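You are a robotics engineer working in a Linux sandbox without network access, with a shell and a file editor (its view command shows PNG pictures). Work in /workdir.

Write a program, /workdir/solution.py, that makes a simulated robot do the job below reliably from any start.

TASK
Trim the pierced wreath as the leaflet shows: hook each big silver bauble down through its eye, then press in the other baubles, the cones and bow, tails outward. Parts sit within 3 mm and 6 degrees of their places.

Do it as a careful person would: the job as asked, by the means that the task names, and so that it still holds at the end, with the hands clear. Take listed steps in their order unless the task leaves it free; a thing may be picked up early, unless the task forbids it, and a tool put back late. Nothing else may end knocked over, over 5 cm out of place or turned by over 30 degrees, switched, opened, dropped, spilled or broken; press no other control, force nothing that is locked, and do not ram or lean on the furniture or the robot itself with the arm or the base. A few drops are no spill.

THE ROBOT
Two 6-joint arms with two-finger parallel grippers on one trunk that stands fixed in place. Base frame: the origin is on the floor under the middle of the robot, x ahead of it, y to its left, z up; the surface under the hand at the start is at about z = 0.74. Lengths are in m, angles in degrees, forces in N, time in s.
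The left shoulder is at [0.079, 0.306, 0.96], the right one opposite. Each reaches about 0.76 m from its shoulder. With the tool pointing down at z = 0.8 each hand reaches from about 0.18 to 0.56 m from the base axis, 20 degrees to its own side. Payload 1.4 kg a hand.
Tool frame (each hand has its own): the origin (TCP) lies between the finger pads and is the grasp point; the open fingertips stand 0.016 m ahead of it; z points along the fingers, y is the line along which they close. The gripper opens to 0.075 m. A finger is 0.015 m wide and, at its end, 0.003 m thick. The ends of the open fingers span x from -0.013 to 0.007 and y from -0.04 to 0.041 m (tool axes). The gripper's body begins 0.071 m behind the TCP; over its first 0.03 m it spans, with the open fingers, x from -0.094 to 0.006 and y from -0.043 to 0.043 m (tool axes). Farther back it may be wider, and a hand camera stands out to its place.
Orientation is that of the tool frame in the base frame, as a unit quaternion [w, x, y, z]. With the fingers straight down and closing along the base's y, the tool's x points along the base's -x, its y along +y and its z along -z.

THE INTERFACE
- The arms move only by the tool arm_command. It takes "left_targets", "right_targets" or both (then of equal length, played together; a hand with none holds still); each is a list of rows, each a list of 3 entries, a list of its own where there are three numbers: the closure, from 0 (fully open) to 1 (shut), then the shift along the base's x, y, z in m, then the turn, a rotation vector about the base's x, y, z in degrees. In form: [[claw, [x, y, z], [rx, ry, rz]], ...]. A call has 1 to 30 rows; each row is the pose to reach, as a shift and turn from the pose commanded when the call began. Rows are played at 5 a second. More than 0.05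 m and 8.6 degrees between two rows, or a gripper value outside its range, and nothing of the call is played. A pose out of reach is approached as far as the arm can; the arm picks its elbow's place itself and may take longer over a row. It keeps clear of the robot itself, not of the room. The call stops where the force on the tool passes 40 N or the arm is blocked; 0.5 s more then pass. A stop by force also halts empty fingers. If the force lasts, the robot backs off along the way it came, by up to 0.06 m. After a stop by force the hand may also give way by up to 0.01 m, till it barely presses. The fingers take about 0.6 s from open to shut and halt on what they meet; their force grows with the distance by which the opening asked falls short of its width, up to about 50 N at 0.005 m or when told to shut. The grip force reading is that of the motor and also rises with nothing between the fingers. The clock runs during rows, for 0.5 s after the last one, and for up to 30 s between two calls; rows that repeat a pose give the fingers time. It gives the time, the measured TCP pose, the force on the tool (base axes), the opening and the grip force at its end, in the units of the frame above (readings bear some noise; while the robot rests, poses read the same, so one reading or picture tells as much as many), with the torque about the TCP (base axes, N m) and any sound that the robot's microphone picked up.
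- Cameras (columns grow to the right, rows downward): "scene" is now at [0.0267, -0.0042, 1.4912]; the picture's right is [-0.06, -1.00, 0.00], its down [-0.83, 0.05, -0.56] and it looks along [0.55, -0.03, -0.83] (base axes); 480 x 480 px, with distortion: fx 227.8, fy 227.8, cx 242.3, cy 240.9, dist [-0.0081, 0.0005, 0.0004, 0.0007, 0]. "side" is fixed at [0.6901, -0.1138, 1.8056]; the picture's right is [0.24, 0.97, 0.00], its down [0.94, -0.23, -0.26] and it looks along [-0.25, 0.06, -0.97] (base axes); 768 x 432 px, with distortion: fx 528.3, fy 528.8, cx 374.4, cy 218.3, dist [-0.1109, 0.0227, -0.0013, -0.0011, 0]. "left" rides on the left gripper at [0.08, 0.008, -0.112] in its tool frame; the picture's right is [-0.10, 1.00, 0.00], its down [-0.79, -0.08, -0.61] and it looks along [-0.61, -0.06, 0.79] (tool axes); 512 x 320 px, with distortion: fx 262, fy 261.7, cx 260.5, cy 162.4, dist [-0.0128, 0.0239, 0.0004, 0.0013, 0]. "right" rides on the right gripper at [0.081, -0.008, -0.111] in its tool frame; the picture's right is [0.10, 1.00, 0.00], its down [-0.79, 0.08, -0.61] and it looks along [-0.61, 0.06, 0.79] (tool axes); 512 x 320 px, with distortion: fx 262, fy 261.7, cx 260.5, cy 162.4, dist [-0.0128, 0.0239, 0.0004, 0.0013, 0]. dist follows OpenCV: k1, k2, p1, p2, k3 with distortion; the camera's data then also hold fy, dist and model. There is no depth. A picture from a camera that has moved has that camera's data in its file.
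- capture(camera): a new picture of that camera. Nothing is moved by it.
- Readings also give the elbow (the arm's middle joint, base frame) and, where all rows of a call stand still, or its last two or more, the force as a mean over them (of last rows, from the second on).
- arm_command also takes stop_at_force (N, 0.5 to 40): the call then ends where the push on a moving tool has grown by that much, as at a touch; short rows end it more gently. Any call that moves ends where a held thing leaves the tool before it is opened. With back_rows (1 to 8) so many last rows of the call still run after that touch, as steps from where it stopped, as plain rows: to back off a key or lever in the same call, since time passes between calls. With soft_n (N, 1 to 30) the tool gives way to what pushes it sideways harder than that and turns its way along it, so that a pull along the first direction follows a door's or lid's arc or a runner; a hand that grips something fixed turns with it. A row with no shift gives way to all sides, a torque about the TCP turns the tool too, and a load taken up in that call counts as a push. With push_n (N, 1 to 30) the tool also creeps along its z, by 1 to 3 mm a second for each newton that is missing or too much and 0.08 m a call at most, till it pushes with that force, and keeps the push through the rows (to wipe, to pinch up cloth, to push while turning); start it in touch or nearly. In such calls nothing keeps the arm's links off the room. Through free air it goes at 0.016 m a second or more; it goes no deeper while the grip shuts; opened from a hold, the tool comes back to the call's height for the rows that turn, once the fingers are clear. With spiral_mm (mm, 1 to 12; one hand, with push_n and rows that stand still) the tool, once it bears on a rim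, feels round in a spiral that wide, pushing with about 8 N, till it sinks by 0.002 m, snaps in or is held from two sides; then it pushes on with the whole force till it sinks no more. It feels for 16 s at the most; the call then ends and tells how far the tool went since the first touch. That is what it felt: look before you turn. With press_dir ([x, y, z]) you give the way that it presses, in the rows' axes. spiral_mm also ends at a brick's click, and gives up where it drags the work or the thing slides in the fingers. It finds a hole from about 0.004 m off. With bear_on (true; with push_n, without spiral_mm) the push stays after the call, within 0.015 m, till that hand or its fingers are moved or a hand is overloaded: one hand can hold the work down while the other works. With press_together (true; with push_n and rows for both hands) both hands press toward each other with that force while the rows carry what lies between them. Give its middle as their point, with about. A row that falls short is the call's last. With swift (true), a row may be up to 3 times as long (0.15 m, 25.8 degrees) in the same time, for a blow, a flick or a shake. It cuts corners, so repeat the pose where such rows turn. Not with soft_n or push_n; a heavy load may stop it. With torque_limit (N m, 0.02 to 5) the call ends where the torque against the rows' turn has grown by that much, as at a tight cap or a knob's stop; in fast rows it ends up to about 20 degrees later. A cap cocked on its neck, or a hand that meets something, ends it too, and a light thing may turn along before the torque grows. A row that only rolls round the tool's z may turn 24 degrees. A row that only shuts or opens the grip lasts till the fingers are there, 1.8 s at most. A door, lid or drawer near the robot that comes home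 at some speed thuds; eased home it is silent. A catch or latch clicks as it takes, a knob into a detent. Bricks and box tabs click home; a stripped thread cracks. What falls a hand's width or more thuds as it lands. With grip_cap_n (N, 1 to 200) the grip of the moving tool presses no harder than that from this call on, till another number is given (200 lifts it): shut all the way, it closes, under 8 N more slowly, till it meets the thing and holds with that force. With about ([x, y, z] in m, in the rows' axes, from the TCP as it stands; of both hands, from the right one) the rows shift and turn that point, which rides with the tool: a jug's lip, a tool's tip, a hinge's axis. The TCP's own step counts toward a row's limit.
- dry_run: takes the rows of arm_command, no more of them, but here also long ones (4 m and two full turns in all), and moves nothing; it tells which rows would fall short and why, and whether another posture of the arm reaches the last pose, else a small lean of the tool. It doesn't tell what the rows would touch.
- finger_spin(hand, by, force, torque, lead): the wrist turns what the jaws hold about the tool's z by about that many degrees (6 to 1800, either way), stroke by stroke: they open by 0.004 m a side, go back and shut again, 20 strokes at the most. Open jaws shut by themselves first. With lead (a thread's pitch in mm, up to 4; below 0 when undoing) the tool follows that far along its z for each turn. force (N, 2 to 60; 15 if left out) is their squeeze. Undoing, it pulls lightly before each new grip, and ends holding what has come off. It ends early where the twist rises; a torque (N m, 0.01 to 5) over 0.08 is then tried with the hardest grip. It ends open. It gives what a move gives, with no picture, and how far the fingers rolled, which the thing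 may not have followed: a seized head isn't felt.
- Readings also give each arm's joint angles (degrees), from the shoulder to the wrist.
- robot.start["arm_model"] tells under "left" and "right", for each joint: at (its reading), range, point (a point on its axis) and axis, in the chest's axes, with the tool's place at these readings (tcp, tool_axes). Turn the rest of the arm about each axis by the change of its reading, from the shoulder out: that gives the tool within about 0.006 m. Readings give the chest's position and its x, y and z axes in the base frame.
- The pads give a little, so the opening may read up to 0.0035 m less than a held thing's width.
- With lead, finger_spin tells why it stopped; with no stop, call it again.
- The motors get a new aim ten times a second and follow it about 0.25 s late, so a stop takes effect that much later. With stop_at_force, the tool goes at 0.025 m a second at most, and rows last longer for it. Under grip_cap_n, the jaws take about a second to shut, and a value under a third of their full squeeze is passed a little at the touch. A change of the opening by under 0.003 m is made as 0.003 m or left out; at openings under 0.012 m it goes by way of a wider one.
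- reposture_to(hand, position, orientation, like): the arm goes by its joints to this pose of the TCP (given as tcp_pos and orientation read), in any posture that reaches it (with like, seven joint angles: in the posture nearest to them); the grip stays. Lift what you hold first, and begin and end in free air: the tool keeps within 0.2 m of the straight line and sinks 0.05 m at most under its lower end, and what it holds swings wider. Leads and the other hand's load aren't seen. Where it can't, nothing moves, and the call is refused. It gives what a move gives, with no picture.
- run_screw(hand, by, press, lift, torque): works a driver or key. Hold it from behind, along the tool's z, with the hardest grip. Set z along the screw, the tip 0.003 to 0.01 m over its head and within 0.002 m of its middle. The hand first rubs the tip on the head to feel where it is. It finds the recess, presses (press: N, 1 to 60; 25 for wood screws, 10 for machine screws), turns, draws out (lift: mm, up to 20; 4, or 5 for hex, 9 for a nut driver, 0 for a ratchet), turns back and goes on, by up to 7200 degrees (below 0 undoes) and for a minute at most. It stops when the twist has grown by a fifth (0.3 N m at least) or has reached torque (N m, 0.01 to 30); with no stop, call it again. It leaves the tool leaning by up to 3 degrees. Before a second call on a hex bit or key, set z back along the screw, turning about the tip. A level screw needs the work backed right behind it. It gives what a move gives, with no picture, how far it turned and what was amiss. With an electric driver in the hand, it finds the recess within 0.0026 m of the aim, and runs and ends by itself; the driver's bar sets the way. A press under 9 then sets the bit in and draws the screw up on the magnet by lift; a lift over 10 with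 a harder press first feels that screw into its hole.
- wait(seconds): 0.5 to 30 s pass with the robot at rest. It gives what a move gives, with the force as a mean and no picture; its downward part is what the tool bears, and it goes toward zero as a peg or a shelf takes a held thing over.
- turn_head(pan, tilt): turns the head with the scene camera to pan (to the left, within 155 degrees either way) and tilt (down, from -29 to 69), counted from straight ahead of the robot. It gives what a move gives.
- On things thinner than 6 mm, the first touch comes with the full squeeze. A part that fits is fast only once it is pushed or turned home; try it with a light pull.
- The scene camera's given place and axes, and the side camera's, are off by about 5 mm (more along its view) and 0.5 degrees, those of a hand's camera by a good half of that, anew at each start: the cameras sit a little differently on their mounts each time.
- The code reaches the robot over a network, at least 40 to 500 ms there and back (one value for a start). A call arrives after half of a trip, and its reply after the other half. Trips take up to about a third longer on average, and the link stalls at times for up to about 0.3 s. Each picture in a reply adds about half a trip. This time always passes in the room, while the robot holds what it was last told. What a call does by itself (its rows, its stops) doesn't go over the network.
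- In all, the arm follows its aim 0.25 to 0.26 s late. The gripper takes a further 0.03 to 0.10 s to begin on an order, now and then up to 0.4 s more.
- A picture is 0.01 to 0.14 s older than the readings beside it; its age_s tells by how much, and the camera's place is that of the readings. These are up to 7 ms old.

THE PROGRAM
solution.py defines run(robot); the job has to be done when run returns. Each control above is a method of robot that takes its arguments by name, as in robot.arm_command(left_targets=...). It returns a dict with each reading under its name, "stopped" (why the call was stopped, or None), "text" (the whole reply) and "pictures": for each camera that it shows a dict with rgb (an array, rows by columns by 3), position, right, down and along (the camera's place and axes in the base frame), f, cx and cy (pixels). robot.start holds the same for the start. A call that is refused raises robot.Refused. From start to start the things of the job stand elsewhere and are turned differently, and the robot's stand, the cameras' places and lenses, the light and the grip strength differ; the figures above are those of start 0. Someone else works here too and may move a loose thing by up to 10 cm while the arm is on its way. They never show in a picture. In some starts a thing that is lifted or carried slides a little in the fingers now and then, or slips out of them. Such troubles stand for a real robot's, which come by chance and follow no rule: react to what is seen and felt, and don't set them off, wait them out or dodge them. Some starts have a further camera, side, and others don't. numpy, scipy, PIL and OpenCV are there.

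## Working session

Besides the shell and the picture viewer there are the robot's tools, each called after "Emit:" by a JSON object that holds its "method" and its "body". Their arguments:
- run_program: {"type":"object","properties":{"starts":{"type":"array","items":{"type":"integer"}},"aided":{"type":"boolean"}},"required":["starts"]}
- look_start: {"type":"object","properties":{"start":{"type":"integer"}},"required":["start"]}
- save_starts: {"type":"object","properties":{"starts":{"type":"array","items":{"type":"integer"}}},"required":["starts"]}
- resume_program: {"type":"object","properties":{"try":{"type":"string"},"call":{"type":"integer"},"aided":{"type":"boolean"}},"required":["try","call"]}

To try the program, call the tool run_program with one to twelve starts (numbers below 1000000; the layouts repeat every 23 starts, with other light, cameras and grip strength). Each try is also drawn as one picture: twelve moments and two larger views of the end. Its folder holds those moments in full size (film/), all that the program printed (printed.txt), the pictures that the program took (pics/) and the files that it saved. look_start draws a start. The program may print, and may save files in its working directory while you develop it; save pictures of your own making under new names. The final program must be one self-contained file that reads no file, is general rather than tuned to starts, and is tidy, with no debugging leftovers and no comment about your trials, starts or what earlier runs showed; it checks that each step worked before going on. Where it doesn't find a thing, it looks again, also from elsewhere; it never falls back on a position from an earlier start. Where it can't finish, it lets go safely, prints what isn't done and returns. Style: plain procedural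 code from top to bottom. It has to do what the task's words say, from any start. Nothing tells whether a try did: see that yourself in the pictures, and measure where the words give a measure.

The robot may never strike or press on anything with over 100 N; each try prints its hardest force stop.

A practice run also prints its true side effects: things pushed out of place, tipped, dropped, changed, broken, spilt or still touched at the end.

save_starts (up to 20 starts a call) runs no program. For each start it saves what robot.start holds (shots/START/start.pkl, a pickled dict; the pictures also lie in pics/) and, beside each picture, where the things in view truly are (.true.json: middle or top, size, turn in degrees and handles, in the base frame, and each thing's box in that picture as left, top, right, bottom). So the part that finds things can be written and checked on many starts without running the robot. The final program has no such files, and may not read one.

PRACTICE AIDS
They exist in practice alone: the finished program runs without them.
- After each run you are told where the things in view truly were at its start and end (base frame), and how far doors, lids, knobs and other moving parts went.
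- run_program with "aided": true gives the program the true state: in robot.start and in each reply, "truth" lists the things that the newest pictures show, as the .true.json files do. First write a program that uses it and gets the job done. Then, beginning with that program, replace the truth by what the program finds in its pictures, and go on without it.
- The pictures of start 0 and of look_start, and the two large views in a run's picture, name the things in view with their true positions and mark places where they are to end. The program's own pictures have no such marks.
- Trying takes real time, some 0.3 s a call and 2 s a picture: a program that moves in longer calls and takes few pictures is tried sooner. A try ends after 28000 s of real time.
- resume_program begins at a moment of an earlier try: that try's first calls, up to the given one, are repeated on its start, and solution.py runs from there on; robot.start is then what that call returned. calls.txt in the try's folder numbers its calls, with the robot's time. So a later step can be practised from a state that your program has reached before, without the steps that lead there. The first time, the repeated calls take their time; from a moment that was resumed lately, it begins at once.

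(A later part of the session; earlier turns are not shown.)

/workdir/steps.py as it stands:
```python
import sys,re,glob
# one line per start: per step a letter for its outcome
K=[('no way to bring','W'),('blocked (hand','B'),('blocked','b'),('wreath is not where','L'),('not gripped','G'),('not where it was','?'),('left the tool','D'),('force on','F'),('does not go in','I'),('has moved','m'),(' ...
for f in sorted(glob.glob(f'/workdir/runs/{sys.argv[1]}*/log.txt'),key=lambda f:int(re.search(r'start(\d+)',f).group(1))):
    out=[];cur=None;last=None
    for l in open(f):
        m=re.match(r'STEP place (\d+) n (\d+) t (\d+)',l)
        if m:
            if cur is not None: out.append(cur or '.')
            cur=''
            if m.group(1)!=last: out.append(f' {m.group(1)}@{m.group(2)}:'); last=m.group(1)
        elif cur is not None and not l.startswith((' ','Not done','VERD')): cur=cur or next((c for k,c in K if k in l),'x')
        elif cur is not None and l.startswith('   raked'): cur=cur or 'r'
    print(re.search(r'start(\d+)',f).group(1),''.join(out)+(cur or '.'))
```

```bash
cd /workdir && cat src/f_find.py src/d_shapes.py src/c_room.py
```

```text
# ---------------------------------------------------------------- finding the parts

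def blob_rays(shape, view):
    """Rays through the spots in a picture that look most like the shape."""
    likeness = cue(view, shape.materials[0])
    size = shape.core * view.focal[0] / (view.pose[2, 3] - TABLE) * 0.45
    blobs = cv2.GaussianBlur(likeness, (0, 0), size) - 0.8 * cv2.GaussianBlur(likeness, (0, 0), 2 * size)
    peaks = np.argwhere((blobs == cv2.dilate(blobs, np.ones((9, 9)))) & (blobs > 0.06))
    peaks = peaks[np.argsort(-blobs[tuple(peaks.T)])[:8]]
    return rays(view, peaks[:, ::-1]) if len(peaks) else np.zeros((0, 3))


def likely_centres(shape, views):
    """Distinct points over the table at which the views agree on a blob like the shape, and their votes."""
    heights, centres = TABLE + shape.core / 2 + np.arange(0, 0.065, 0.004), []
    for view in views:
        sight = blob_rays(shape, view)
        sight = sight[sight[:, 2] < -0.3]
        centres += list((view.pose[:3, 3] + sight * (heights[:, None, None] - view.pose[2, 3]) / sight[:, 2:]).reshape(-1, 3))
    centres = np.array(centres).reshape(-1, 3)
    centres = centres[(np.abs(centres - world.wreath[:3, 3]) < [0.36, 0.58, 1]).all(1)]
    above = np.minimum(distance_to_room(centres, [], 0.1), centres[:, 2] - TABLE)
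    centres = centres[(above > shape.core / 3 - 0.004) & (above < 0.04)]
    merit, chosen = votes(shape, views, centres), []
    for i in np.argsort(-merit):
        if merit[i] > 0.08 and (norm(centres[chosen, :2] - centres[i, :2]) > shape.core + 0.012).all():
            chosen.append(i)
    return centres[chosen], merit[chosen]


def best_views(views, centre, count=4):
    """The nearest views that show a point."""
    views = [view for view in views if seen(view, centre[None])[0]
             and unhidden(view.pose[:3, 3], centre[None] + 0.01 * UP)[0]]
    return sorted(views, key=lambda view: norm(view.pose[:3, 3] - centre))[:count]


def new_part(kind, T):
    return Record(kind=kind, shape=SHAPES[kind], pose=T, holder=None, in_hand=None, views=[], place=None, presses=0,
                  snapped=False, doubted=False, failures=0, strokes=0)


def part_at(place):
    return next((part for part in world.parts if part.place == place), None)


def share_met(fit):
    """How much of a part's outline was found where the fit has it."""
    return fit.met.sum() / (fit.expected.sum() + 20)


def missing(kind):
    return sum(place == kind for place, _ in PLACES) - sum(part.kind == kind for part in world.parts)


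def is_new(part):
    return all(norm(part.pose[:3, 3] - other.pose[:3, 3]) > 0.4 * (part.shape.core + other.shape.core) + 0.008
               for other in world.parts if other is not part and not other.holder)


def find_parts(views):
    """Add the missing parts that the views show clearly; gives those that they only hint at, likeliest first."""
    doubtful = []
    for kind in ("red", "gold", "bow", "silver", "cone", "hook"):
        found = []
        for centre, vote in zip(*likely_centres(SHAPES[kind], views)) if missing(kind) else ():
            part = new_part(kind, pose(centre))
            if len(found) < missing(kind) + 4 and is_new(part) and (near := best_views(views, centre)):
                fit = search_part(part, near, centre)
                part.pose = fit.pose
                found.append((share_met(fit) + vote / 2, part))
        for merit, part in sorted(found, key=lambda pair: -pair[0]):
            print("  candidate", kind, part.pose[:3, 3] * 1e3, "%.2f" % merit, missing(kind), is_new(part))  #D
            if missing(kind) and is_new(part):
                (world.parts if merit > CLEAR.get(kind, 0.9) else doubtful).append(part)
    return doubtful


CLEAR = {"silver": 1.02, "hook": 0.85}


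def look_closely(part):
    """A picture of a part from near by, and from a new side from which its stem, legs or eye show well."""
    shape, choices = part.shape, []
    marks = carry(part.pose, np.vstack([np.linspace(shape.root, shape.marks[0], 4), shape.marks[1:]])) + 2 * MM * UP
    points = np.vstack([marks, part.pose[:3, 3] + 0.004 * UP])
    centre = (points[-1] + marks.mean(0)) / 2
    own, others = placed(part.pose, shape.spheres[shape.spheres[:, 3] > 0.01]), part_spheres(part)
    for arm in world.arms.values():
        q, cameras = standpoints(arm, centre, 0.12 + 2 * shape.core, 0.4, 55 * DEG)
        eyes = cameras[:, :3, 3]
        shown = (sample(arm.view.free, project(arm.view, points, cameras)) > 0.99) * (0.6 + 0.4 * plain_behind(eyes, points))
        shown[:, :-1] *= np.array([in_sight(mark, eyes, own) for mark in marks]).T
        merit = -norm(eyes - centre) / 0.05 - 1.5 * is_parked(arm)
        if part.views:
            earlier = unit(np.array([view.pose[:3, 3] for view in part.views]) - centre)
            merit += 4 * np.minimum(norm(unit(eyes - centre)[:, None] - earlier).min(1), 0.6)
        best = safe_ones(arm, q, merit + 7 * shown.mean(1), 100)
        shown = [(shown[i] * unhidden(eyes[i], points, others)).mean() for i in best]
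        if len(best):
            choices.append((arm, q[best], merit[best] + 7 * np.array(shown)))
    for arm, q, merit in sorted(choices, key=lambda choice: -choice[2].max()):
        try:
            make_way(arm, q[merit.argmax()])
            part.views = part.views[-3:] + [look_from_best(arm, q, merit)]
        except Trouble as trouble:
            print(trouble)
            continue
        if is_on_wreath(part.pose):
            register(part.views[-1])
        return
    raise Trouble(f"the {part.kind} part cannot be looked at")


def settled(shape, T):
    """A fitted pose laid exactly on the table or a board, where it nearly is so, and the right way up."""
    if shape.kind == "hook" and abs(T[2, 1]) > np.cos(12 * DEG):
        T = nudged(T, np.r_[0, 0, 0, np.cross(T[:3, 1] * np.sign(T[2, 1]), UP)])
    if shape.kind == "silver":
        T = max(T, T @ EYE @ turn(2, np.pi) @ inverse(EYE), key=lambda alike: alike[2, 2])
    spheres = placed(T, shape.spheres)
    gap = (spheres[:, 2] - spheres[:, 3]).min() - support(T[None, :3, 3])[0][0]
    return shifted(T, -gap * UP) if abs(gap) < 2.5 * MM else T


def examine(part):
    """Look at a part till its pose is certain; tells whether it is there at all."""
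    shape, known, part.views = part.shape, part.pose, []
    look_closely(part)
    for count in range(2, 7):
        look_closely(part)
        fit = search_part(part, part.views, part.pose[:3, 3], [known] + [part.pose] * (part.pose is not known))
        proof = proof_of(shape, fit)
        print("  examine", part.kind, fit.pose[:3, 3] * 1e3, "z", fit.pose[:3, 2], fit.met, fit.expected, "proof %.0f" % proof, dev_truth(part))  #D
        if share_met(fit) < 0.45:
            if count > 2:
                dev_mark("lost", part, fit.pose)  #D
                return False
            continue
        foreseen = norm(carry(fit.pose, shape.marks[:1]) - carry(part.pose, shape.marks[:1]))[0] < 6 * MM
        part.pose = settled(shape, fit.pose)
        if part.kind in ("red", "gold") and proof < 8 and fit.pose[2, 3] > BOARD_TOP + 0.015 and count > 2:
            part.pose = pose(fit.pose[:3, 3])
            break
        if part.kind == "cone" and share_met(fit) > 0.55 and fit.pose[2, 2] > 0.95 and not fit.expected[1]:
            break
        if share_met(fit) > 0.6 and proof > (9 if foreseen else 18) and fit.met[1:].sum() > 0.5 * fit.expected[1:].sum():
            break
    return share_met(fit) >= 0.45


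def check_neighbours(part):
    """Make sure in the close pictures of a part that the loose parts around it are still where they were."""
    for other in list(world.parts):
        if other is not part and other.place is None and not other.holder and norm(other.pose[:3, 3] - part.pose[:3, 3]) < 0.15:
            fit = fit_part(other, part.views, other.pose, spring(0.002, 0.05), (5, 3, 2))
            if len(fit.matches) > 1 and share_met(fit) > 0.6:
                other.pose = fit.pose
            elif fit.expected.sum() > 100 and share_met(fit) < 0.25:
                print("  neighbour gone", other.kind, other.pose[:3, 3], fit.met, fit.expected)  #D
                forget(other)
    find_parts(part.views)


def adopt_parts(views, most):
    """Add the missing parts that the views show, with a close look at some of those that they only hint at."""
    for part in find_parts(views)[:most]:
        if missing(part.kind) and is_new(part) and examine(part) and is_new(part):
            world.parts.append(part)


def forget(part):
    world.parts = [other for other in world.parts if other is not part]


def search_table(arms):
    """Survey the table on the given arms' sides, find the boards and then all parts that are missing."""
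    views = []
    for arm in world.arms.values():
        park(arm)
    overview = look()
    for arm in arms:
        own = survey(arm)
        find_board(arm.name, [overview] + own)
        views += own
        park(arm)
    world.floor = TABLE
    adopt_parts(views, 12)


# ---------------------------------------------------------------- the parts' shapes, in mm and upright as they end

def globe(count):
    k = np.arange(count) + 0.5
    z = 1 - 2 * k / count
    return polar(np.sqrt(1 - z * z), k * np.pi * (3 - np.sqrt(5)), z)


def lathe(profile, count=24):
    return np.vstack([polar(radius, np.arange(count) * 2 * np.pi / count, z) for radius, z in profile])


def rounded_box(half, radius):
    return np.sign(globe(150)) * (np.array(half) - radius) + globe(150) * radius


def beads(start, end, count, radius):
    return np.c_[np.linspace(start, end, count), np.full(count, radius)]


def in_metres(kind, materials, importance, probes, solids, wires=(), **lengths):
    """A shape: convex solids and thin wires with their materials, probes of its colours and spheres that fill it."""
    return Record(kind=kind, materials=materials, importance=np.array(importance),
                  probes=[(name, np.array(points) * MM, weight) for name, points, weight in probes],
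                  solids=[solid * MM for solid in solids], wires=[wire * MM for wire in wires],
                  **{name: np.array(length) * MM for name, length in lengths.items()})


def small_bauble(kind, radius):
    return in_metres(kind, [kind] * 2, [0.2, 1], [(kind, np.linspace([0, 0, -25], [0, 0, -31], 4), 1)],
                     [globe(800) * radius, lathe([(5.1, -19), (5.1, -30.8)])], radius=radius, core=23.5,
                     marks=[[0, 0, -31]], root=[0, 0, -24], spheres=[[0, 0, 0, 21], [0, 0, -22, 5], [0, 0, -26.5, 5.4]])


EYE = turn(1, 114 * DEG)


def big_bauble():
    arc = np.linspace(0.5, 2 * np.pi - 0.5, 24)
    ring = carry(EYE, np.c_[0 * arc, 5.44 * np.sin(arc), 40.8 - 5.44 * np.cos(arc)])
    cap = carry(EYE, np.linspace([0, 0, 32], [0, 0, 36], 3))
    return in_metres("silver", ["silver", "silver", "wire"], [0.1, 0.5, 1], [("wire", np.vstack([ring[::2], cap]), 1)],
                     [globe(800) * 28.45, carry(EYE, lathe([(4.7, 28), (4.7, 34.9)]))], [ring], radius=28.45, core=31,
                     marks=ring[[12]], root=cap[0], spheres=np.vstack([[0, 0, 0, 28.5], [28, 0, -12.5, 5],
                                                          np.c_[ring[::3], np.full(8, 0.8)]]))


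def hook():
    legs = [np.linspace([-9, 0, -3], [-9, 0, -37], 18), np.linspace([9, 0, -3], [9, 0, -15.5], 9)]
    corners = np.array([[x, 0, z] for x in (-1, 1) for z in (-1, 1)])
    return in_metres("hook", ["bead", "wire", "wire"], [0.5, 1, 1],
                     [("bead", corners * 4.7, 0.7), ("wire", legs[0][3::2], 1), ("wire", legs[1][3::2], 0.4)],
                     [rounded_box([6.15, 3.95, 6.15], 1.7)], legs, radius=0, core=8, marks=[legs[0][-1], legs[1][-1]],
                     root=legs[0][5],
                     spheres=np.vstack([np.c_[corners * 2.4, np.full(4, 4)], beads(*legs[0][[0, -1]], 10, 0.7),
                                        beads(*legs[1][[0, -1]], 4, 0.7)]))


def stem(top, end):
    return lathe([(2.1, top), (2.1, end + 1.3), (1.1, end)], 12)


def cone():
    body = lathe([(8.9, -15), (12.3, -10), (13.5, -4), (13.3, 3), (11.6, 10), (8.3, 17), (5, 22), (1.5, 25)])
    return in_metres("cone", ["cone", "stem"], [0.3, 1],
                     [("cone", lathe([(7, -12), (10, 0), (7, 12), (1, 21)], 5), 1),
                      ("stem", np.linspace([0, 0, -18], [0, 0, -34], 6), 1)],
                     [body, stem(-15, -34.8)], radius=0, core=13, marks=[[0, 0, -35]], root=[0, 0, -20],
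                     spheres=np.vstack([[[0, 0, -3, 13], [0, 0, 4, 12.5], [0, 0, 13, 9.5], [0, 0, 20, 5]],
                                        beads([0, 0, -18], [0, 0, -32.7], 5, 2.1)]))


def bow():
    """The tails point along x; the knot with its stem lies 8 mm behind the middle."""
    def mirrored(points):
        return np.vstack([points, np.array(points) * [1, -1, 1, 1][:len(points[0])]])

    loop = np.array([[-7, 8.6, 6.6], [-19.2, 14.4, 6.6], [4.7, 25.7, 11.1], [-24.3, 25.9, 11.1], [6.5, 35.1, 9.1],
                     [-28.9, 35.3, 9.1], [7, 36.2, 0.2], [-29.3, 37.6, 0.2], [5.2, 31.8, -6.8], [-26.3, 31.7, -6.8],
                     [0.6, 5.5, -2.3], [-16.2, 5.8, -2.3]])
    inner = np.array([[-3.9, 0.2, -5], [44, 14, -5.8], [32.8, 22, -5.8], [-1.2, 7.5, -5]])
    outer = np.array([[1.6, 14.8, -5], [36, 34.2, -5.8], [32.8, 22, -5.8], [-1.2, 7.5, -5]])
    ribbon = mirrored([[-8, 0, 0], [-11, 20, 4], [-2, 33, 5], [-21, 30, 5], [10, 8, -5], [24, 14, -5], [40, 15, -5],
                       [35, 27, -5]])
    gaps = mirrored([[38, 0, -5], [54, 18, -5], [28, 42, -5], [-10, 48, 0], [-40, 28, 0], [-32, 0, 0]])
    spheres = mirrored([[-11, 0, 0, 7], [-5, 0, 0, 7], [-9, 13, -1, 5.5], [-6, 21, 1, 7], [-14, 21, 1, 7],
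                        [-2, 30, 2, 8.5], [-20, 30, 2, 8.5], [8, 11, -6.5, 1.5], [16, 17, -6.5, 2], [24, 11, -6.5, 2],
                        [26, 23, -6.5, 2], [42, 15, -6.5, 2], [35, 32, -6.5, 2]])
    return in_metres("bow", ["bow", "stem"] + ["bow"] * 6, [1] * 8,
                     [("bow", ribbon, 2), ("bow", gaps, -1), ("stem", np.linspace([-8, 0, -13], [-8, 0, -27], 4), 0.3)],
                     [rounded_box([9.9, 7, 7], 3) - [8, 0, 0], stem(-6, -31.7) - [8, 0, 0]]
                     + [piece * [1, side, 1] for side in (1, -1) for piece in (loop, inner, outer)], radius=0, core=32,
                     marks=[[-8, 0, -31], [44, 0, 0]], root=[-8, 0, -16],
                     spheres=np.vstack([spheres, beads([-8, 0, -12], [-8, 0, -29.6], 5, 2.1)]))


SHAPES = {shape.kind: shape for shape in (big_bauble(), hook(), small_bauble("red", 20.3), small_bauble("gold", 20.9),
                                          cone(), bow())}


# ---------------------------------------------------------------- the table

LEAFLET_LEAN = 29 * DEG
LEAFLET_SIZE = np.array([0.155, 0.212])
BOARD_TOP = 0.7675
BOARDS = {"left": ([-0.035, 0.29], np.array([0.1205, 0.0705])), "right": ([-0.012, -0.295], np.array([0.1505, 0.0705]))}
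SURROUNDINGS = {"wall": ([0.21, -1, 0], [0.5, 1, 0.8]), "back": ([0.05, -0.56, 0], [0.3, -0.36, 0.125]),
                "right end": ([-0.17, -0.9, 0], [0.3, -0.57, 0.33]), "left end": ([-0.32, 0.48, 0], [0.3, 0.8, 0.08])}
DIMPLES = np.array([[-0.075, 0.025], [0, 0.025], [0.075, 0.025]])


def fit_plate(views, centre, lean, size, span, cell):
    """Shift and turn a light rectangle about the vertical till its outline has the most contrast."""
    along = np.linspace(-0.95, 0.95, 16 if span > 0.02 else 40)[:, None]
    sides = [(np.array(normal), np.array(normal[::-1])) for normal in ((1, 0), (-1, 0), (0, 1), (0, -1))]
    edge = np.vstack([(normal + along * tangent) * size for normal, tangent in sides])
    out = np.repeat([normal for normal, _ in sides], len(along), 0) * (cell + 0.5 * MM)
    outline = carry(lean, np.c_[np.vstack([edge - out, edge + out]), np.zeros(2 * len(edge))])
    steps = np.arange(-span, span + cell / 2, cell)
    shifts = np.array(list(itertools.product(steps, steps, [0])))
    lights = [np.dstack([np.log(view.rgb.sum(-1)), view.free]) for view in views]
    best = (-np.inf, centre)
    for angle in steps[::2] / 0.35:
        T = centre @ turn(2, angle)
        merit = -(norm(shifts) + abs(angle) * 0.1) / span
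        for view, light in zip(views, lights):
            inside, outside = np.split(sample(light, project(view, carry(T, outline) + shifts[:, None])), 2, 1)
            shown = np.minimum(inside[..., 1], outside[..., 1]) > 0.99
            merit += (np.clip(inside[..., 0] - outside[..., 0], -0.1, 0.3) * shown).sum(1)
        best = max(best, (merit.max(), shifted(T, shifts[merit.argmax()])), key=lambda pair: pair[0])
    return best[1]


def find_leaflet(view):
    """The leaflet leans back behind the wreath; the space behind it and beyond the work's two ends is kept clear of too."""
    lean = turn(1, LEAFLET_LEAN - np.pi / 2) @ pose([LEAFLET_SIZE[0], 0, 0])
    foot = pose([world.wreath[0, 3] + 0.21, world.wreath[1, 3], TABLE])
    foot = fit_plate([view], foot, lean, LEAFLET_SIZE, 0.08, 0.005)
    world.boxes["leaflet"] = (foot @ lean @ pose([0, 0, -0.06]), np.r_[LEAFLET_SIZE + 0.008, 0.068])
    for name, (low, high) in SURROUNDINGS.items():
        world.boxes[name] = (pose(foot[:3, 3] + np.add(low, high) / 2), np.subtract(high, low) / 2)


def find_board(name, views, searches=((0.08, 0.005), (0.012, 0.002), (0.004, 0.001))):
    """Find the perforated board on one side of the wreath, in ever finer searches."""
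    beside, size = BOARDS[name]
    top = shifted(world.boxes[name][0], 0.03 * UP) if name in world.boxes else pose([*world.wreath[:2, 3] + beside, BOARD_TOP])
    for span, cell in searches:
        top = fit_plate(views, top, np.eye(4), size, span, cell)
    world.boxes[name] = (shifted(top, -0.03 * UP), np.r_[size + 0.0005, 0.03])


def survey(arm):
    """Pictures that show each spot on the arm's side of the table at least twice."""
    side, middle = np.sign(arm.shoulder[1]), world.wreath[:3, 3]
    spots = np.array([[middle[0] + x, middle[1] + side * y, TABLE] for x in np.arange(-0.23, 0.33, 0.03)
                      for y in np.arange(-0.03, 0.54, 0.03)])
    spots = spots[(distance_to_wreath(spots) > 0) & (distance_to_box(spots, world.boxes["leaflet"]) > 0)]
    wanted, views = np.full(len(spots), 2.0), []
    while len(views) < 10 and (wanted > 0).mean() > 0.04:
        targets = spots[random.choice(len(spots), 4000, p=(wanted + 0.01) / (wanted + 0.01).sum())]
        q, cameras = (column[:200] for column in standpoints(arm, targets, 0.27, 0.42, 50 * DEG))
        merit = np.array([np.minimum(shown_well(arm.view, spots, camera), wanted).sum() for camera in cameras])
        views.append(look_from_best(arm, q, 6 * merit / merit.max(), 0.02))
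        wanted = np.maximum(wanted - shown_well(views[-1], spots, views[-1].pose), 0)
    return views


def shown_well(view, spots, camera):
    sight = camera[:3, 3] - spots
    passing = spots + sight * ((TRUNK[0][2, 3] - TABLE) / sight[:, 2:])
    return (seen(view, spots, camera) & (norm(sight) < 0.48) & (unit(sight)[:, 2] > 0.6)
            & (distance_to_box(passing, TRUNK) > 0.01)) * 1.0
```

```bash
cd /workdir && cat src/e_fit.py; python3 steps.py 046
```

```text
# ---------------------------------------------------------------- fitting shapes to pictures

VIEW_NOISE = np.array([0.7, 0.7, 0.4])
DIMPLE_HEIGHT = 0.7905


def between(value, low, high):
    return np.clip((value - low) / (high - low), 0, 1)


def cue(view, name):
    """How much each pixel looks like one of the parts' materials, from 0 to 1."""
    if name not in view.cues:
        R, G, B = np.log(cv2.GaussianBlur(view.rgb, (0, 0), 0.7)).transpose(2, 0, 1)
        light = cv2.GaussianBlur(np.log(view.rgb.mean(2)), (0, 0), 0.6)
        if name == "wire":
            box = np.ones((5, 5), np.uint8)
            ridges = [cv2.morphologyEx(light, way, box) for way in (cv2.MORPH_TOPHAT, cv2.MORPH_BLACKHAT)]
            likeness = between(np.maximum(*ridges), 0.05, 0.2)
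        elif name == "cone":
            rough = np.clip(np.abs(light - cv2.GaussianBlur(light, (0, 0), 1.8)) * 2000, 0, 255).astype(np.uint8)
            likeness = (between(cv2.medianBlur(rough, 5) / 2000, 0.007, 0.025) * between(light, 5.2, 4.7)
                        * between(R - G, 0.19, 0.29) * between(R - G, 0.7, 0.55) * between(R + B - 2 * G, -0.25, -0.1))
        else:
            likeness = {"red": between(R + B - 2 * G, 0.25, 0.9),
                        "bow": between(R + B - 2 * G, 0.18, 0.4),
                        "gold": between(G - B, 0.4, 0.58) * between(R - G, 0.08, 0.16) * between(R - G, 0.7, 0.55),
                        "bead": between(B - R, 0.2, 0.55),
                        "stem": between(G - 0.85 * R - 0.15 * B, -0.04, 0.08),
                        "silver": between(B - R, -0.35, -0.15) * between(light, 4.3, 4.8)}[name]
        view.cues[name] = (likeness * view.free).astype(np.float32)
    return view.cues[name]


def unhidden(eye, points, parts=()):
    """Whether none of the given parts' spheres and no fixed thing stands between the eye and each point."""
    steps = np.array([1, 5, 10, 16, 24, 34, 48, 70, 100, 140])[:, None] * MM
    on_the_way = points[..., None, :] + unit(eye - points)[..., None, :] * steps
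    return distance_to_room(on_the_way.reshape(-1, 3), parts, MM).reshape(on_the_way.shape[:-1]).min(-1) > 0


def outline(shape, view, T):
    """Points on the outline of a shape at the pose T, their normals in the picture and their pieces' numbers."""
    hulls, rows = [], []
    for piece in shape.solids:
        pixels = project(view, carry(T, piece))
        ring = cv2.convexHull(pixels.astype(np.float32), returnPoints=False)[:, 0]
        ring = np.r_[ring, ring[0]]
        sides = np.diff(pixels[ring], axis=0)
        normals, run = unit(sides)[:, ::-1] * [1, -1], np.r_[0, np.cumsum(norm(sides))]
        at = np.arange(1, run[-1], max(2, run[-1] / 80))
        side = np.searchsorted(run, at) - 1
        share = ((at - run[side]) / norm(sides)[side])[:, None]
        rows.append((piece[ring[side]] * (1 - share) + piece[ring[side + 1]] * share, normals[side]))
        hulls.append((normals, (normals * pixels[ring[:-1]]).sum(1)))
    for wire in shape.wires:
        rows.append((wire, unit(np.gradient(project(view, carry(T, wire)), axis=0))[:, ::-1] * [1, -1]))
    points, normals = (np.concatenate(column) for column in zip(*rows))
    pieces = np.repeat(np.arange(len(rows)), [len(row[0]) for row in rows])
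    pixels, outer = project(view, carry(T, points)), np.ones(len(points), bool)
    for k, (sides, limits) in enumerate(hulls):
        outer &= (pieces == k) | ((pixels @ sides.T - limits).max(1) > 1.2)
    return points[outer], normals[outer], pieces[outer]


def edge_merits(shape, view, pixels, normals, pieces, reach):
    """How much like the part's edge or wire the picture looks, as each outline point slides along its normal."""
    slide, inside, outside, middle = edge_profiles(view.rgb, pixels, normals, reach + 1.5)
    light = middle.mean((1, 2))[:, None]
    strength = norm(inside - outside)[:, 3:-3] / light / 1.7
    merit = np.minimum(strength, 0.12 + 0.2 * strength) / 0.15
    for name in set(shape.materials) - {"silver", "wire"}:
        own = np.array(shape.materials)[pieces] == name
        if own.any():
            _, within, beyond, _ = edge_profiles(cue(view, name), pixels[own], normals[own], reach + 1.5)
            merit[own] *= np.clip(2 * (within[:, 2:-4] - beyond[:, 4:-2]), 0.05, 1)
    wire = pieces >= len(shape.solids)
    before, after, on = inside[wire, :-6], outside[wire, 6:], middle[wire, 3:-3]
    strength[wire] = (norm(2 * on - before - after) - 0.8 * norm(before - after)) / light[wire] / 3.4
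    merit[wire] = np.clip(strength[wire], 0, 0.1 + 0.2 * strength[wire]) / 0.1
    return slide[3:-3], strength, merit


def find_edges(part, view, T, reach):
    """Match the visible outline of a part at the pose T to edges and thin lines in the picture."""
    points, normals, pieces = outline(part.shape, view, T)
    if len(points):
        shown = seen(view, carry(T, points)) & unhidden(view.pose[:3, 3], carry(T, points), part_spheres(part))
        points, normals, pieces = points[shown], normals[shown], pieces[shown]
    if len(points) < 8:
        return None
    pixels = project(view, carry(T, points))
    slide, strength, merit = edge_merits(part.shape, view, pixels, normals, pieces, reach)
    offset, _, merit = strongest(slide, strength, merit * np.exp(-0.5 * (slide / reach) ** 2))
    return Record(view=view, points=points, at=carry(T, points), normals=normals, pieces=pieces, trust=np.minimum(merit, 1),
                  found=pixels + normals * offset[:, None])


def plain_behind(eyes, points):
    """Whether each point shows against something else than the small balls along the wreath's rims."""
    sight = points - eyes[:, None]
    ground = points + sight * (WREATH_TOP - 0.003 - points[:, 2:]) / sight[..., 2:]
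    aside = np.abs(norm(ground[..., :2] - world.wreath[:2, 3]) - HOLE_CIRCLE)
    return (aside < 0.023) | (aside > 0.06)


def evidence(shape, edges):
    """For each point matched in a view, the log odds that the part made what is seen there, not clutter behind it."""
    slide, strength, merit = edge_merits(shape, edges.view, edges.found, edges.normals, edges.pieces, 12)
    peaks = (strength >= np.roll(strength, 1, 1)) & (strength >= np.roll(strength, -1, 1)) & (np.abs(slide) > 2)
    rivals = (peaks & (merit > np.maximum(0.6 * edges.trust, 0.2)[:, None])).sum(1)
    plain = plain_behind(edges.view.pose[None, :3, 3], edges.at)[0] | (np.array(shape.materials) != "wire")[edges.pieces]
    chance = np.clip(0.04 + 0.09 * rivals + 0.5 * ~plain, 0, 0.72)
    crowd = (norm(edges.found[:, None] - edges.found) < 1.5).sum(1)
    return np.where(edges.met, np.log(0.75 / chance), np.log(0.25 / (1 - chance))) / crowd * shape.importance[edges.pieces]


def merit_of(shape, fit, first_piece=0):
    """The evidence for a fit. Its best view counts half, since any one picture can be matched by chance."""
    odds = [evidence(shape, edges)[edges.pieces >= first_piece].sum() for edges in fit.matches]
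    return sum(odds) - 0.5 * max([0, *odds])


def proof_of(shape, fit):
    """The evidence for the stem, legs or eye alone, which tell how the part is turned."""
    return merit_of(shape, fit, 1)


def edge_misses(edges, T):
    return ((project(edges.view, carry(T, edges.points)) - edges.found) * edges.normals).sum(-1)


def fit_part(part, views, T, stiffness, reaches=(8, 5, 3, 2, 2), prior=None):
    """Refine a part's pose on its outline in the views, in each of which it may be shifted or swollen a little."""
    prior, count = T if prior is None else prior, len(part.shape.materials)
    for reach in reaches:
        matches = [edges for view in views if (edges := find_edges(part, view, T, reach))]
        slips = np.zeros((len(matches), 3))
        for _ in range(3):
            normal, gradient, couplings = stiffness.copy(), stiffness @ difference(T, prior), []
            for edges, slip in zip(matches, slips):
                misses = edge_misses(edges, nudged(T, SMALL_STEPS))
                J = np.c_[(misses[1:] - misses[0]).T / 1e-5, edges.normals, edges.pieces < len(part.shape.solids)]
                edges.miss = misses[0] + J[:, 6:] @ slip
                weighted = J.T * edges.trust / (1 + (2.5 * edges.miss / reach) ** 2)
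                H, g = weighted @ J, weighted @ misses[0]
                own = np.linalg.inv(H[6:, 6:] + np.diag((VIEW_NOISE * [edges.view.slack, edges.view.slack, 1]) ** -2))
                normal += H[:6, :6] - H[:6, 6:] @ own @ H[6:, :6]
                gradient += g[:6] - H[:6, 6:] @ own @ g[6:]
                couplings.append((own, H[6:, :6], g[6:]))
            step = -np.linalg.solve(normal, gradient)
            T, slips = nudged(T, step), [-own @ (g + H @ step) for own, H, g in couplings]
    met, expected = np.zeros((2, count))
    for edges in matches:
        edges.met = (edges.trust > 0.2) & (np.abs(edges.miss) < 1.2)
        met += np.bincount(edges.pieces, edges.met, count)
        expected += np.bincount(edges.pieces, minlength=count)
    return Record(pose=T, covariance=np.linalg.inv(normal), met=met, expected=expected, matches=matches, slips=slips)


def probe_merit(shape, views, T):
    """How well the colours agree with the shape at each of the poses T."""
    merit = np.zeros(len(T))
    for view in views:
        centres = project(view, T[:, None, :3, 3])
        radius = shape.core * view.focal[0] / norm(T[0, :3, 3] - view.pose[:3, 3])
        for name, points, weight in shape.probes:
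            pixels = project(view, carry(T, points))
            likeness = cv2.GaussianBlur(cv2.dilate(cue(view, name), np.ones((1 + 2 * (name == "wire"),) * 2)), (0, 0), 1)
            usual = np.maximum(0.3 * view.free, cv2.blur(likeness, (17, 17)) * (name == "wire"))
            counted = norm(pixels - centres) > radius if norm(points).min() > shape.core else 1
            if shape.kind == "silver":
                counted = counted * plain_behind(view.pose[None, :3, 3], carry(T, points).reshape(-1, 3)).reshape(len(T), -1)
            merit += weight * (sample(likeness - usual, pixels) * counted).mean(1)
    heights = carry(T, shape.spheres[:, :3])[..., 2] - shape.spheres[:, 3]
    return merit / len(views) - np.maximum(TABLE - 0.002 - heights.min(1), 0) / 0.02 - heights[:, -1] / 0.3


def likely_poses(shape, views, centre, spread):
    """A few distinct poses near a centre that agree best with the colours in the views."""
    T = pose(centre + random.normal(size=(12000, 3)) * spread / 2, Rotation.random(12000, random).as_matrix())
    merit = probe_merit(shape, views, T)
    for keep, angle in ((150, 14), (80, 10), (40, 7), (20, 5), (12, 3), (6, 0)):
        marks, chosen = carry(T, shape.marks), []
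        for i in np.argsort(-merit)[:600]:
            if len(chosen) < keep and (norm(marks[chosen] - marks[i]).max(-1, initial=0) > 0.006).all():
                chosen.append(i)
        T = T[chosen]
        if not angle:
            return T
        steps = random.normal(size=(len(T), 2400 // keep, 6)) * np.repeat([spread * angle / 14, angle * DEG], 3)
        trials = nudged(T[:, None], steps * (np.arange(steps.shape[1]) > 0)[:, None])
        merits = probe_merit(shape, views, trials.reshape(-1, 4, 4)).reshape(len(T), -1)
        T, merit = trials[np.arange(len(T)), merits.argmax(1)], merits.max(1)


def votes(shape, views, centres):
    """How well a blob of the shape's colour and size shows at each centre, over the views that can see it."""
    around = polar(1, np.arange(8) * np.pi / 4)[:, :2]
    total, count = np.zeros((2, len(centres)))
    for view in views:
        pixels, distance = project(view, centres), norm(centres - view.pose[:3, 3])
        shown = seen(view, centres)
        if shown.any():
            shown[shown] = unhidden(view.pose[:3, 3], centres[shown] + UP * shape.core / 2)
        offsets = around * (shape.core * view.focal[0] / distance)[:, None, None]
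        likeness = cv2.GaussianBlur(cue(view, shape.materials[0]), (0, 0), 1.5)
        inner, middle, outer = (sample(likeness, pixels[:, None] + k * offsets).mean(1) for k in (0.3, 0.65, 1.5))
        weight = shown * np.minimum(0.3 / distance, 1.5) ** 2
        total, count = total + weight * ((inner + middle) / 2 - 0.7 * outer), count + weight
    return total / (count + 0.3)


def grid(low, high, cell):
    return np.stack(np.meshgrid(*map(np.arange, low, high, [cell] * 3), indexing="ij"), -1).reshape(-1, 3)


def spring(shift, angle):
    return np.diag(np.r_[np.ones(3) * shift, np.ones(3) * angle] ** -2.0)


def edge_field(view):
    """The direction of the edges in a picture, as the cosine and sine of twice their normal's angle."""
    if "edges" not in view.cues:
        image = cv2.GaussianBlur(np.log(view.rgb), (0, 0), 0.8)
        dx, dy = (cv2.Sobel(image, -1, *order, scale=0.125) for order in ((1, 0), (0, 1)))
        xx, yy, xy = (cv2.GaussianBlur(product.mean(2), (0, 0), 0.7) for product in (dx * dx, dy * dy, dx * dy))
        view.cues["edges"] = np.dstack([xx - yy, 2 * xy]) * (view.free / (xx + yy + 0.012 ** 2))[..., None]
    return view.cues["edges"]


def rim_votes(shape, views, centres):
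    """How well the rim of a ball shows around each of a set of centres."""
    total = np.zeros(len(centres))
    for view in views:
        pixels = project(view, ball_rims(view.pose[:3, 3], centres, shape.radius))
        x, y = unit(np.roll(pixels, 1, 1) - np.roll(pixels, -1, 1)).transpose(2, 0, 1)
        total += (sample(edge_field(view), pixels) * np.dstack([y * y - x * x, -2 * x * y])).sum(-1).mean(1)
    return total / len(views)


def search_part(part, views, centre, hints=()):
    """The best fit of a part that lies near a centre, turned any way; the poses hints are given some credit."""
    shape = part.shape
    if shape.kind == "silver":
        centres = np.vstack([grid(np.r_[centre[:2] - 0.034, z], np.r_[centre[:2] + 0.034, z + MM], 1.5 * MM)
                             for z in (TABLE + shape.radius, DIMPLE_HEIGHT)])
        centre = centres[(rim_votes(shape, views, centres) + 0.3 * votes(shape, views, centres)).argmax()]
    else:
        centres = grid(centre - 0.024, centre + 0.024, 0.004)
        centre = centres[votes(shape, views, centres).argmax()]
        if shape.radius:
            centres = grid(centre - 0.012, centre + 0.012, 1.5 * MM)
            centre = centres[rim_votes(shape, views, centres).argmax()]
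    return fit_any_way(part, views, centre, hints)


def buried(shape, T):
    """How many of a shape's spheres lie inside the wreath but in none of its holes."""
    local = carry(inverse(world.wreath) @ T, shape.spheres[:, :3])
    bores, angles = np.array([(BORES[kind], angle * DEG) for kind, angle in PLACES]).T
    in_hole = (norm((local[:, None] - polar(HOLE_CIRCLE, angles))[..., :2]) < bores + 3 * MM).any(1)
    return ((local[:, 2] < -3 * MM) & (np.abs(norm(local[:, :2]) - HOLE_CIRCLE) < 0.022) & ~in_hole).sum()


def fit_any_way(part, views, centre, hints):
    shape, loose = part.shape, partial(fit_part, part, views, stiffness=spring(0.005, 0.2), reaches=(5, 3, 2))
    starts = likely_poses(shape, views, centre, 0 if shape.radius else shape.core / 4)
    favoured = [fit_part(part, views, T, spring(0.003, 0.05), (5, 3, 2, 2)) for T in hints]
    fits = [loose(T) for T in [pose(centre, T[:3, :3]) for T in hints] + list(starts)]
    if shape.kind == "silver":
        level = pose(centre) @ turn(2, np.arange(72) * 5 * DEG)
        merits = probe_merit(shape, views, level)
        peaks = [i for i in np.argsort(-merits) if merits[i] == np.roll(merits, 2 - i)[:5].max()]
        favoured += [loose(T, stiffness=spring(0.005, [2 * DEG, 2 * DEG, 0.1])) for T in level[peaks[:4]]]
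    if shape.kind == "hook":
        fits += [loose(pose(centre) @ turn(2, spin * DEG) @ lie) for spin in (0, 30, 60) for lie in (turn(0, 90 * DEG), np.eye(4))]
        bead = max(fits, key=lambda fit: fit.met[0] - 0.4 * fit.expected[0]).pose
        fits += [loose(bead @ turn(1, quarter * DEG) @ turn(2, flip * DEG)) for quarter in (0, 90, 180, 270) for flip in (0, 180)]
    credits = [7] * len(hints) + [4] * (len(favoured) - len(hints)) + [0] * len(fits)
    fits = favoured + fits
    return fits[np.argmax([merit_of(shape, fit) - 7 * buried(shape, fit.pose) + credit for fit, credit in zip(fits, credits)])]
23  0@144:.. 1@188:.. 2@222:.. 3@273:... 4@364:r.GGGD.?WWrr 5@577:WWrW.DWWWWWW 4@716:WWWWWWWW 5@770:WWWWWWWW 6@819:. 7@859:x 8@897:L. 9@951:L. 10@1006:Lb.BLb.BBb.B 11@1243:b..
24  0@157:x... 1@295:.. 2@335:.. 3@380:DD.B.L. 4@541:.G.L. 5@674:D.?L?WWWr??WW?? 6@1069:.b.Bb.BBb.BB 7@1332:. 8@1374:. 9@1416:L. 10@1478:.
25  0@125:.. 1@166:.. 2@215:.. 3@258:.GG.. 4@379:G.. 5@464:.G.. 6@573:. 7@622:.. 8@688:. 9@739:. 10@782:. 11@816:. 12@854:... 13@960:.. 14@1029:r... 4@1142:.
26  0@177:..L. 1@285:x. 2@330:.. 3@375:WrD.??DWGGm. 4@581:.LL. 5@708:r..x 2@824:.L. 3@864:DGWGWGWW 5@1024:DrW?rr?D.b.. 6@1304:.. 7@1381:. 8@1423:L. 9@1493:r.b.L.
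27  0@135:.. 1@174:.. 2@212:.. 3@254:... 4@348:.DDWGG... 5@610:DWWWWWWWWWWWWWWWWWWW 6@766:. 7@813:x 8@857:.b.. 9@964:. 10@1011:b... 11@1096:Lb.Bb.BBb.BB 12@1358:.l. 13@1421:.
28  0@183:.. 1@228:.. 2@273:.. 3@322:... 4@418:.GG.. 5@549:... 6@652:.. 7@743:.. 8@798:. 9@850:L. 10@908:.. 11@975:b.LBb.BBb.BB 12@1256:..L. 13@1366:.L. 14@1444:.. 11@1487:b.BBb.BB.
29  0@184:.. 1@226:.. 2@266:.L.x... 3@441:D... 4@565:... 5@652:r?rGGrG.D.???.. 6@1044:b.mLb.BBb.BB 7@1294:. 8@1335:b.. 9@1409:. 10@1461:b.Bb.B.
30  0@140:.. 1@183:.. 2@230:.. 3@270:.. 4@331:GWWWW.. 5@435:WWWWWWWWWWWWWWWWWWWW 6@546:.. 7@611:.. 8@678:.. 9@759:. 10@801:. 11@841:b.Bb.BBLmBBb 12@1096:... 13@1178:.L. 14@1243:l.. 11@1299:Bmb.BBLb 5@1483:WWWW 11@1507:B.
31  0@159:... 1@241:... 2@331:.. 3@381:r.D.GWWr... 4@666:D.?.DD.WW??. 5@896:?WWWWWWrG.b. 4@1103:WWWWWWWW 5@1200:LBL?WW?L 6@1400:.Lb.
32  0@122:.. 1@162:... 2@263:.. 3@309:.. 4@370:rrr... 5@544:r... 6@678:. 7@737:.. 8@797:. 9@833:. 10@872:b... 11@950:b.LBb.BBb.BB 12@1207:rr.LI. 13@1339:.L. 14@1412:.. 11@1461:b.BBb.B.
33  0@135:.. 1@172:.. 2@208:.. 3@262:r?GGGrFr... 4@695:DDDr??GrFFGr 5@1035:r.. 4@1151:DD?DD 6@1334:. 7@1377:. 8@1417:. 9@1460:. 10@1496:. 11@1550:.
34  0@179:.. 1@227:.. 2@267:.. 3@309:.. 4@369:.D.?rrrrr... 5@678:x?WWWWWWWWW 6@973:.Lb.Bb.BBb.B 7@1220:. 8@1256:.. 9@1345:l. 10@1391:.
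```

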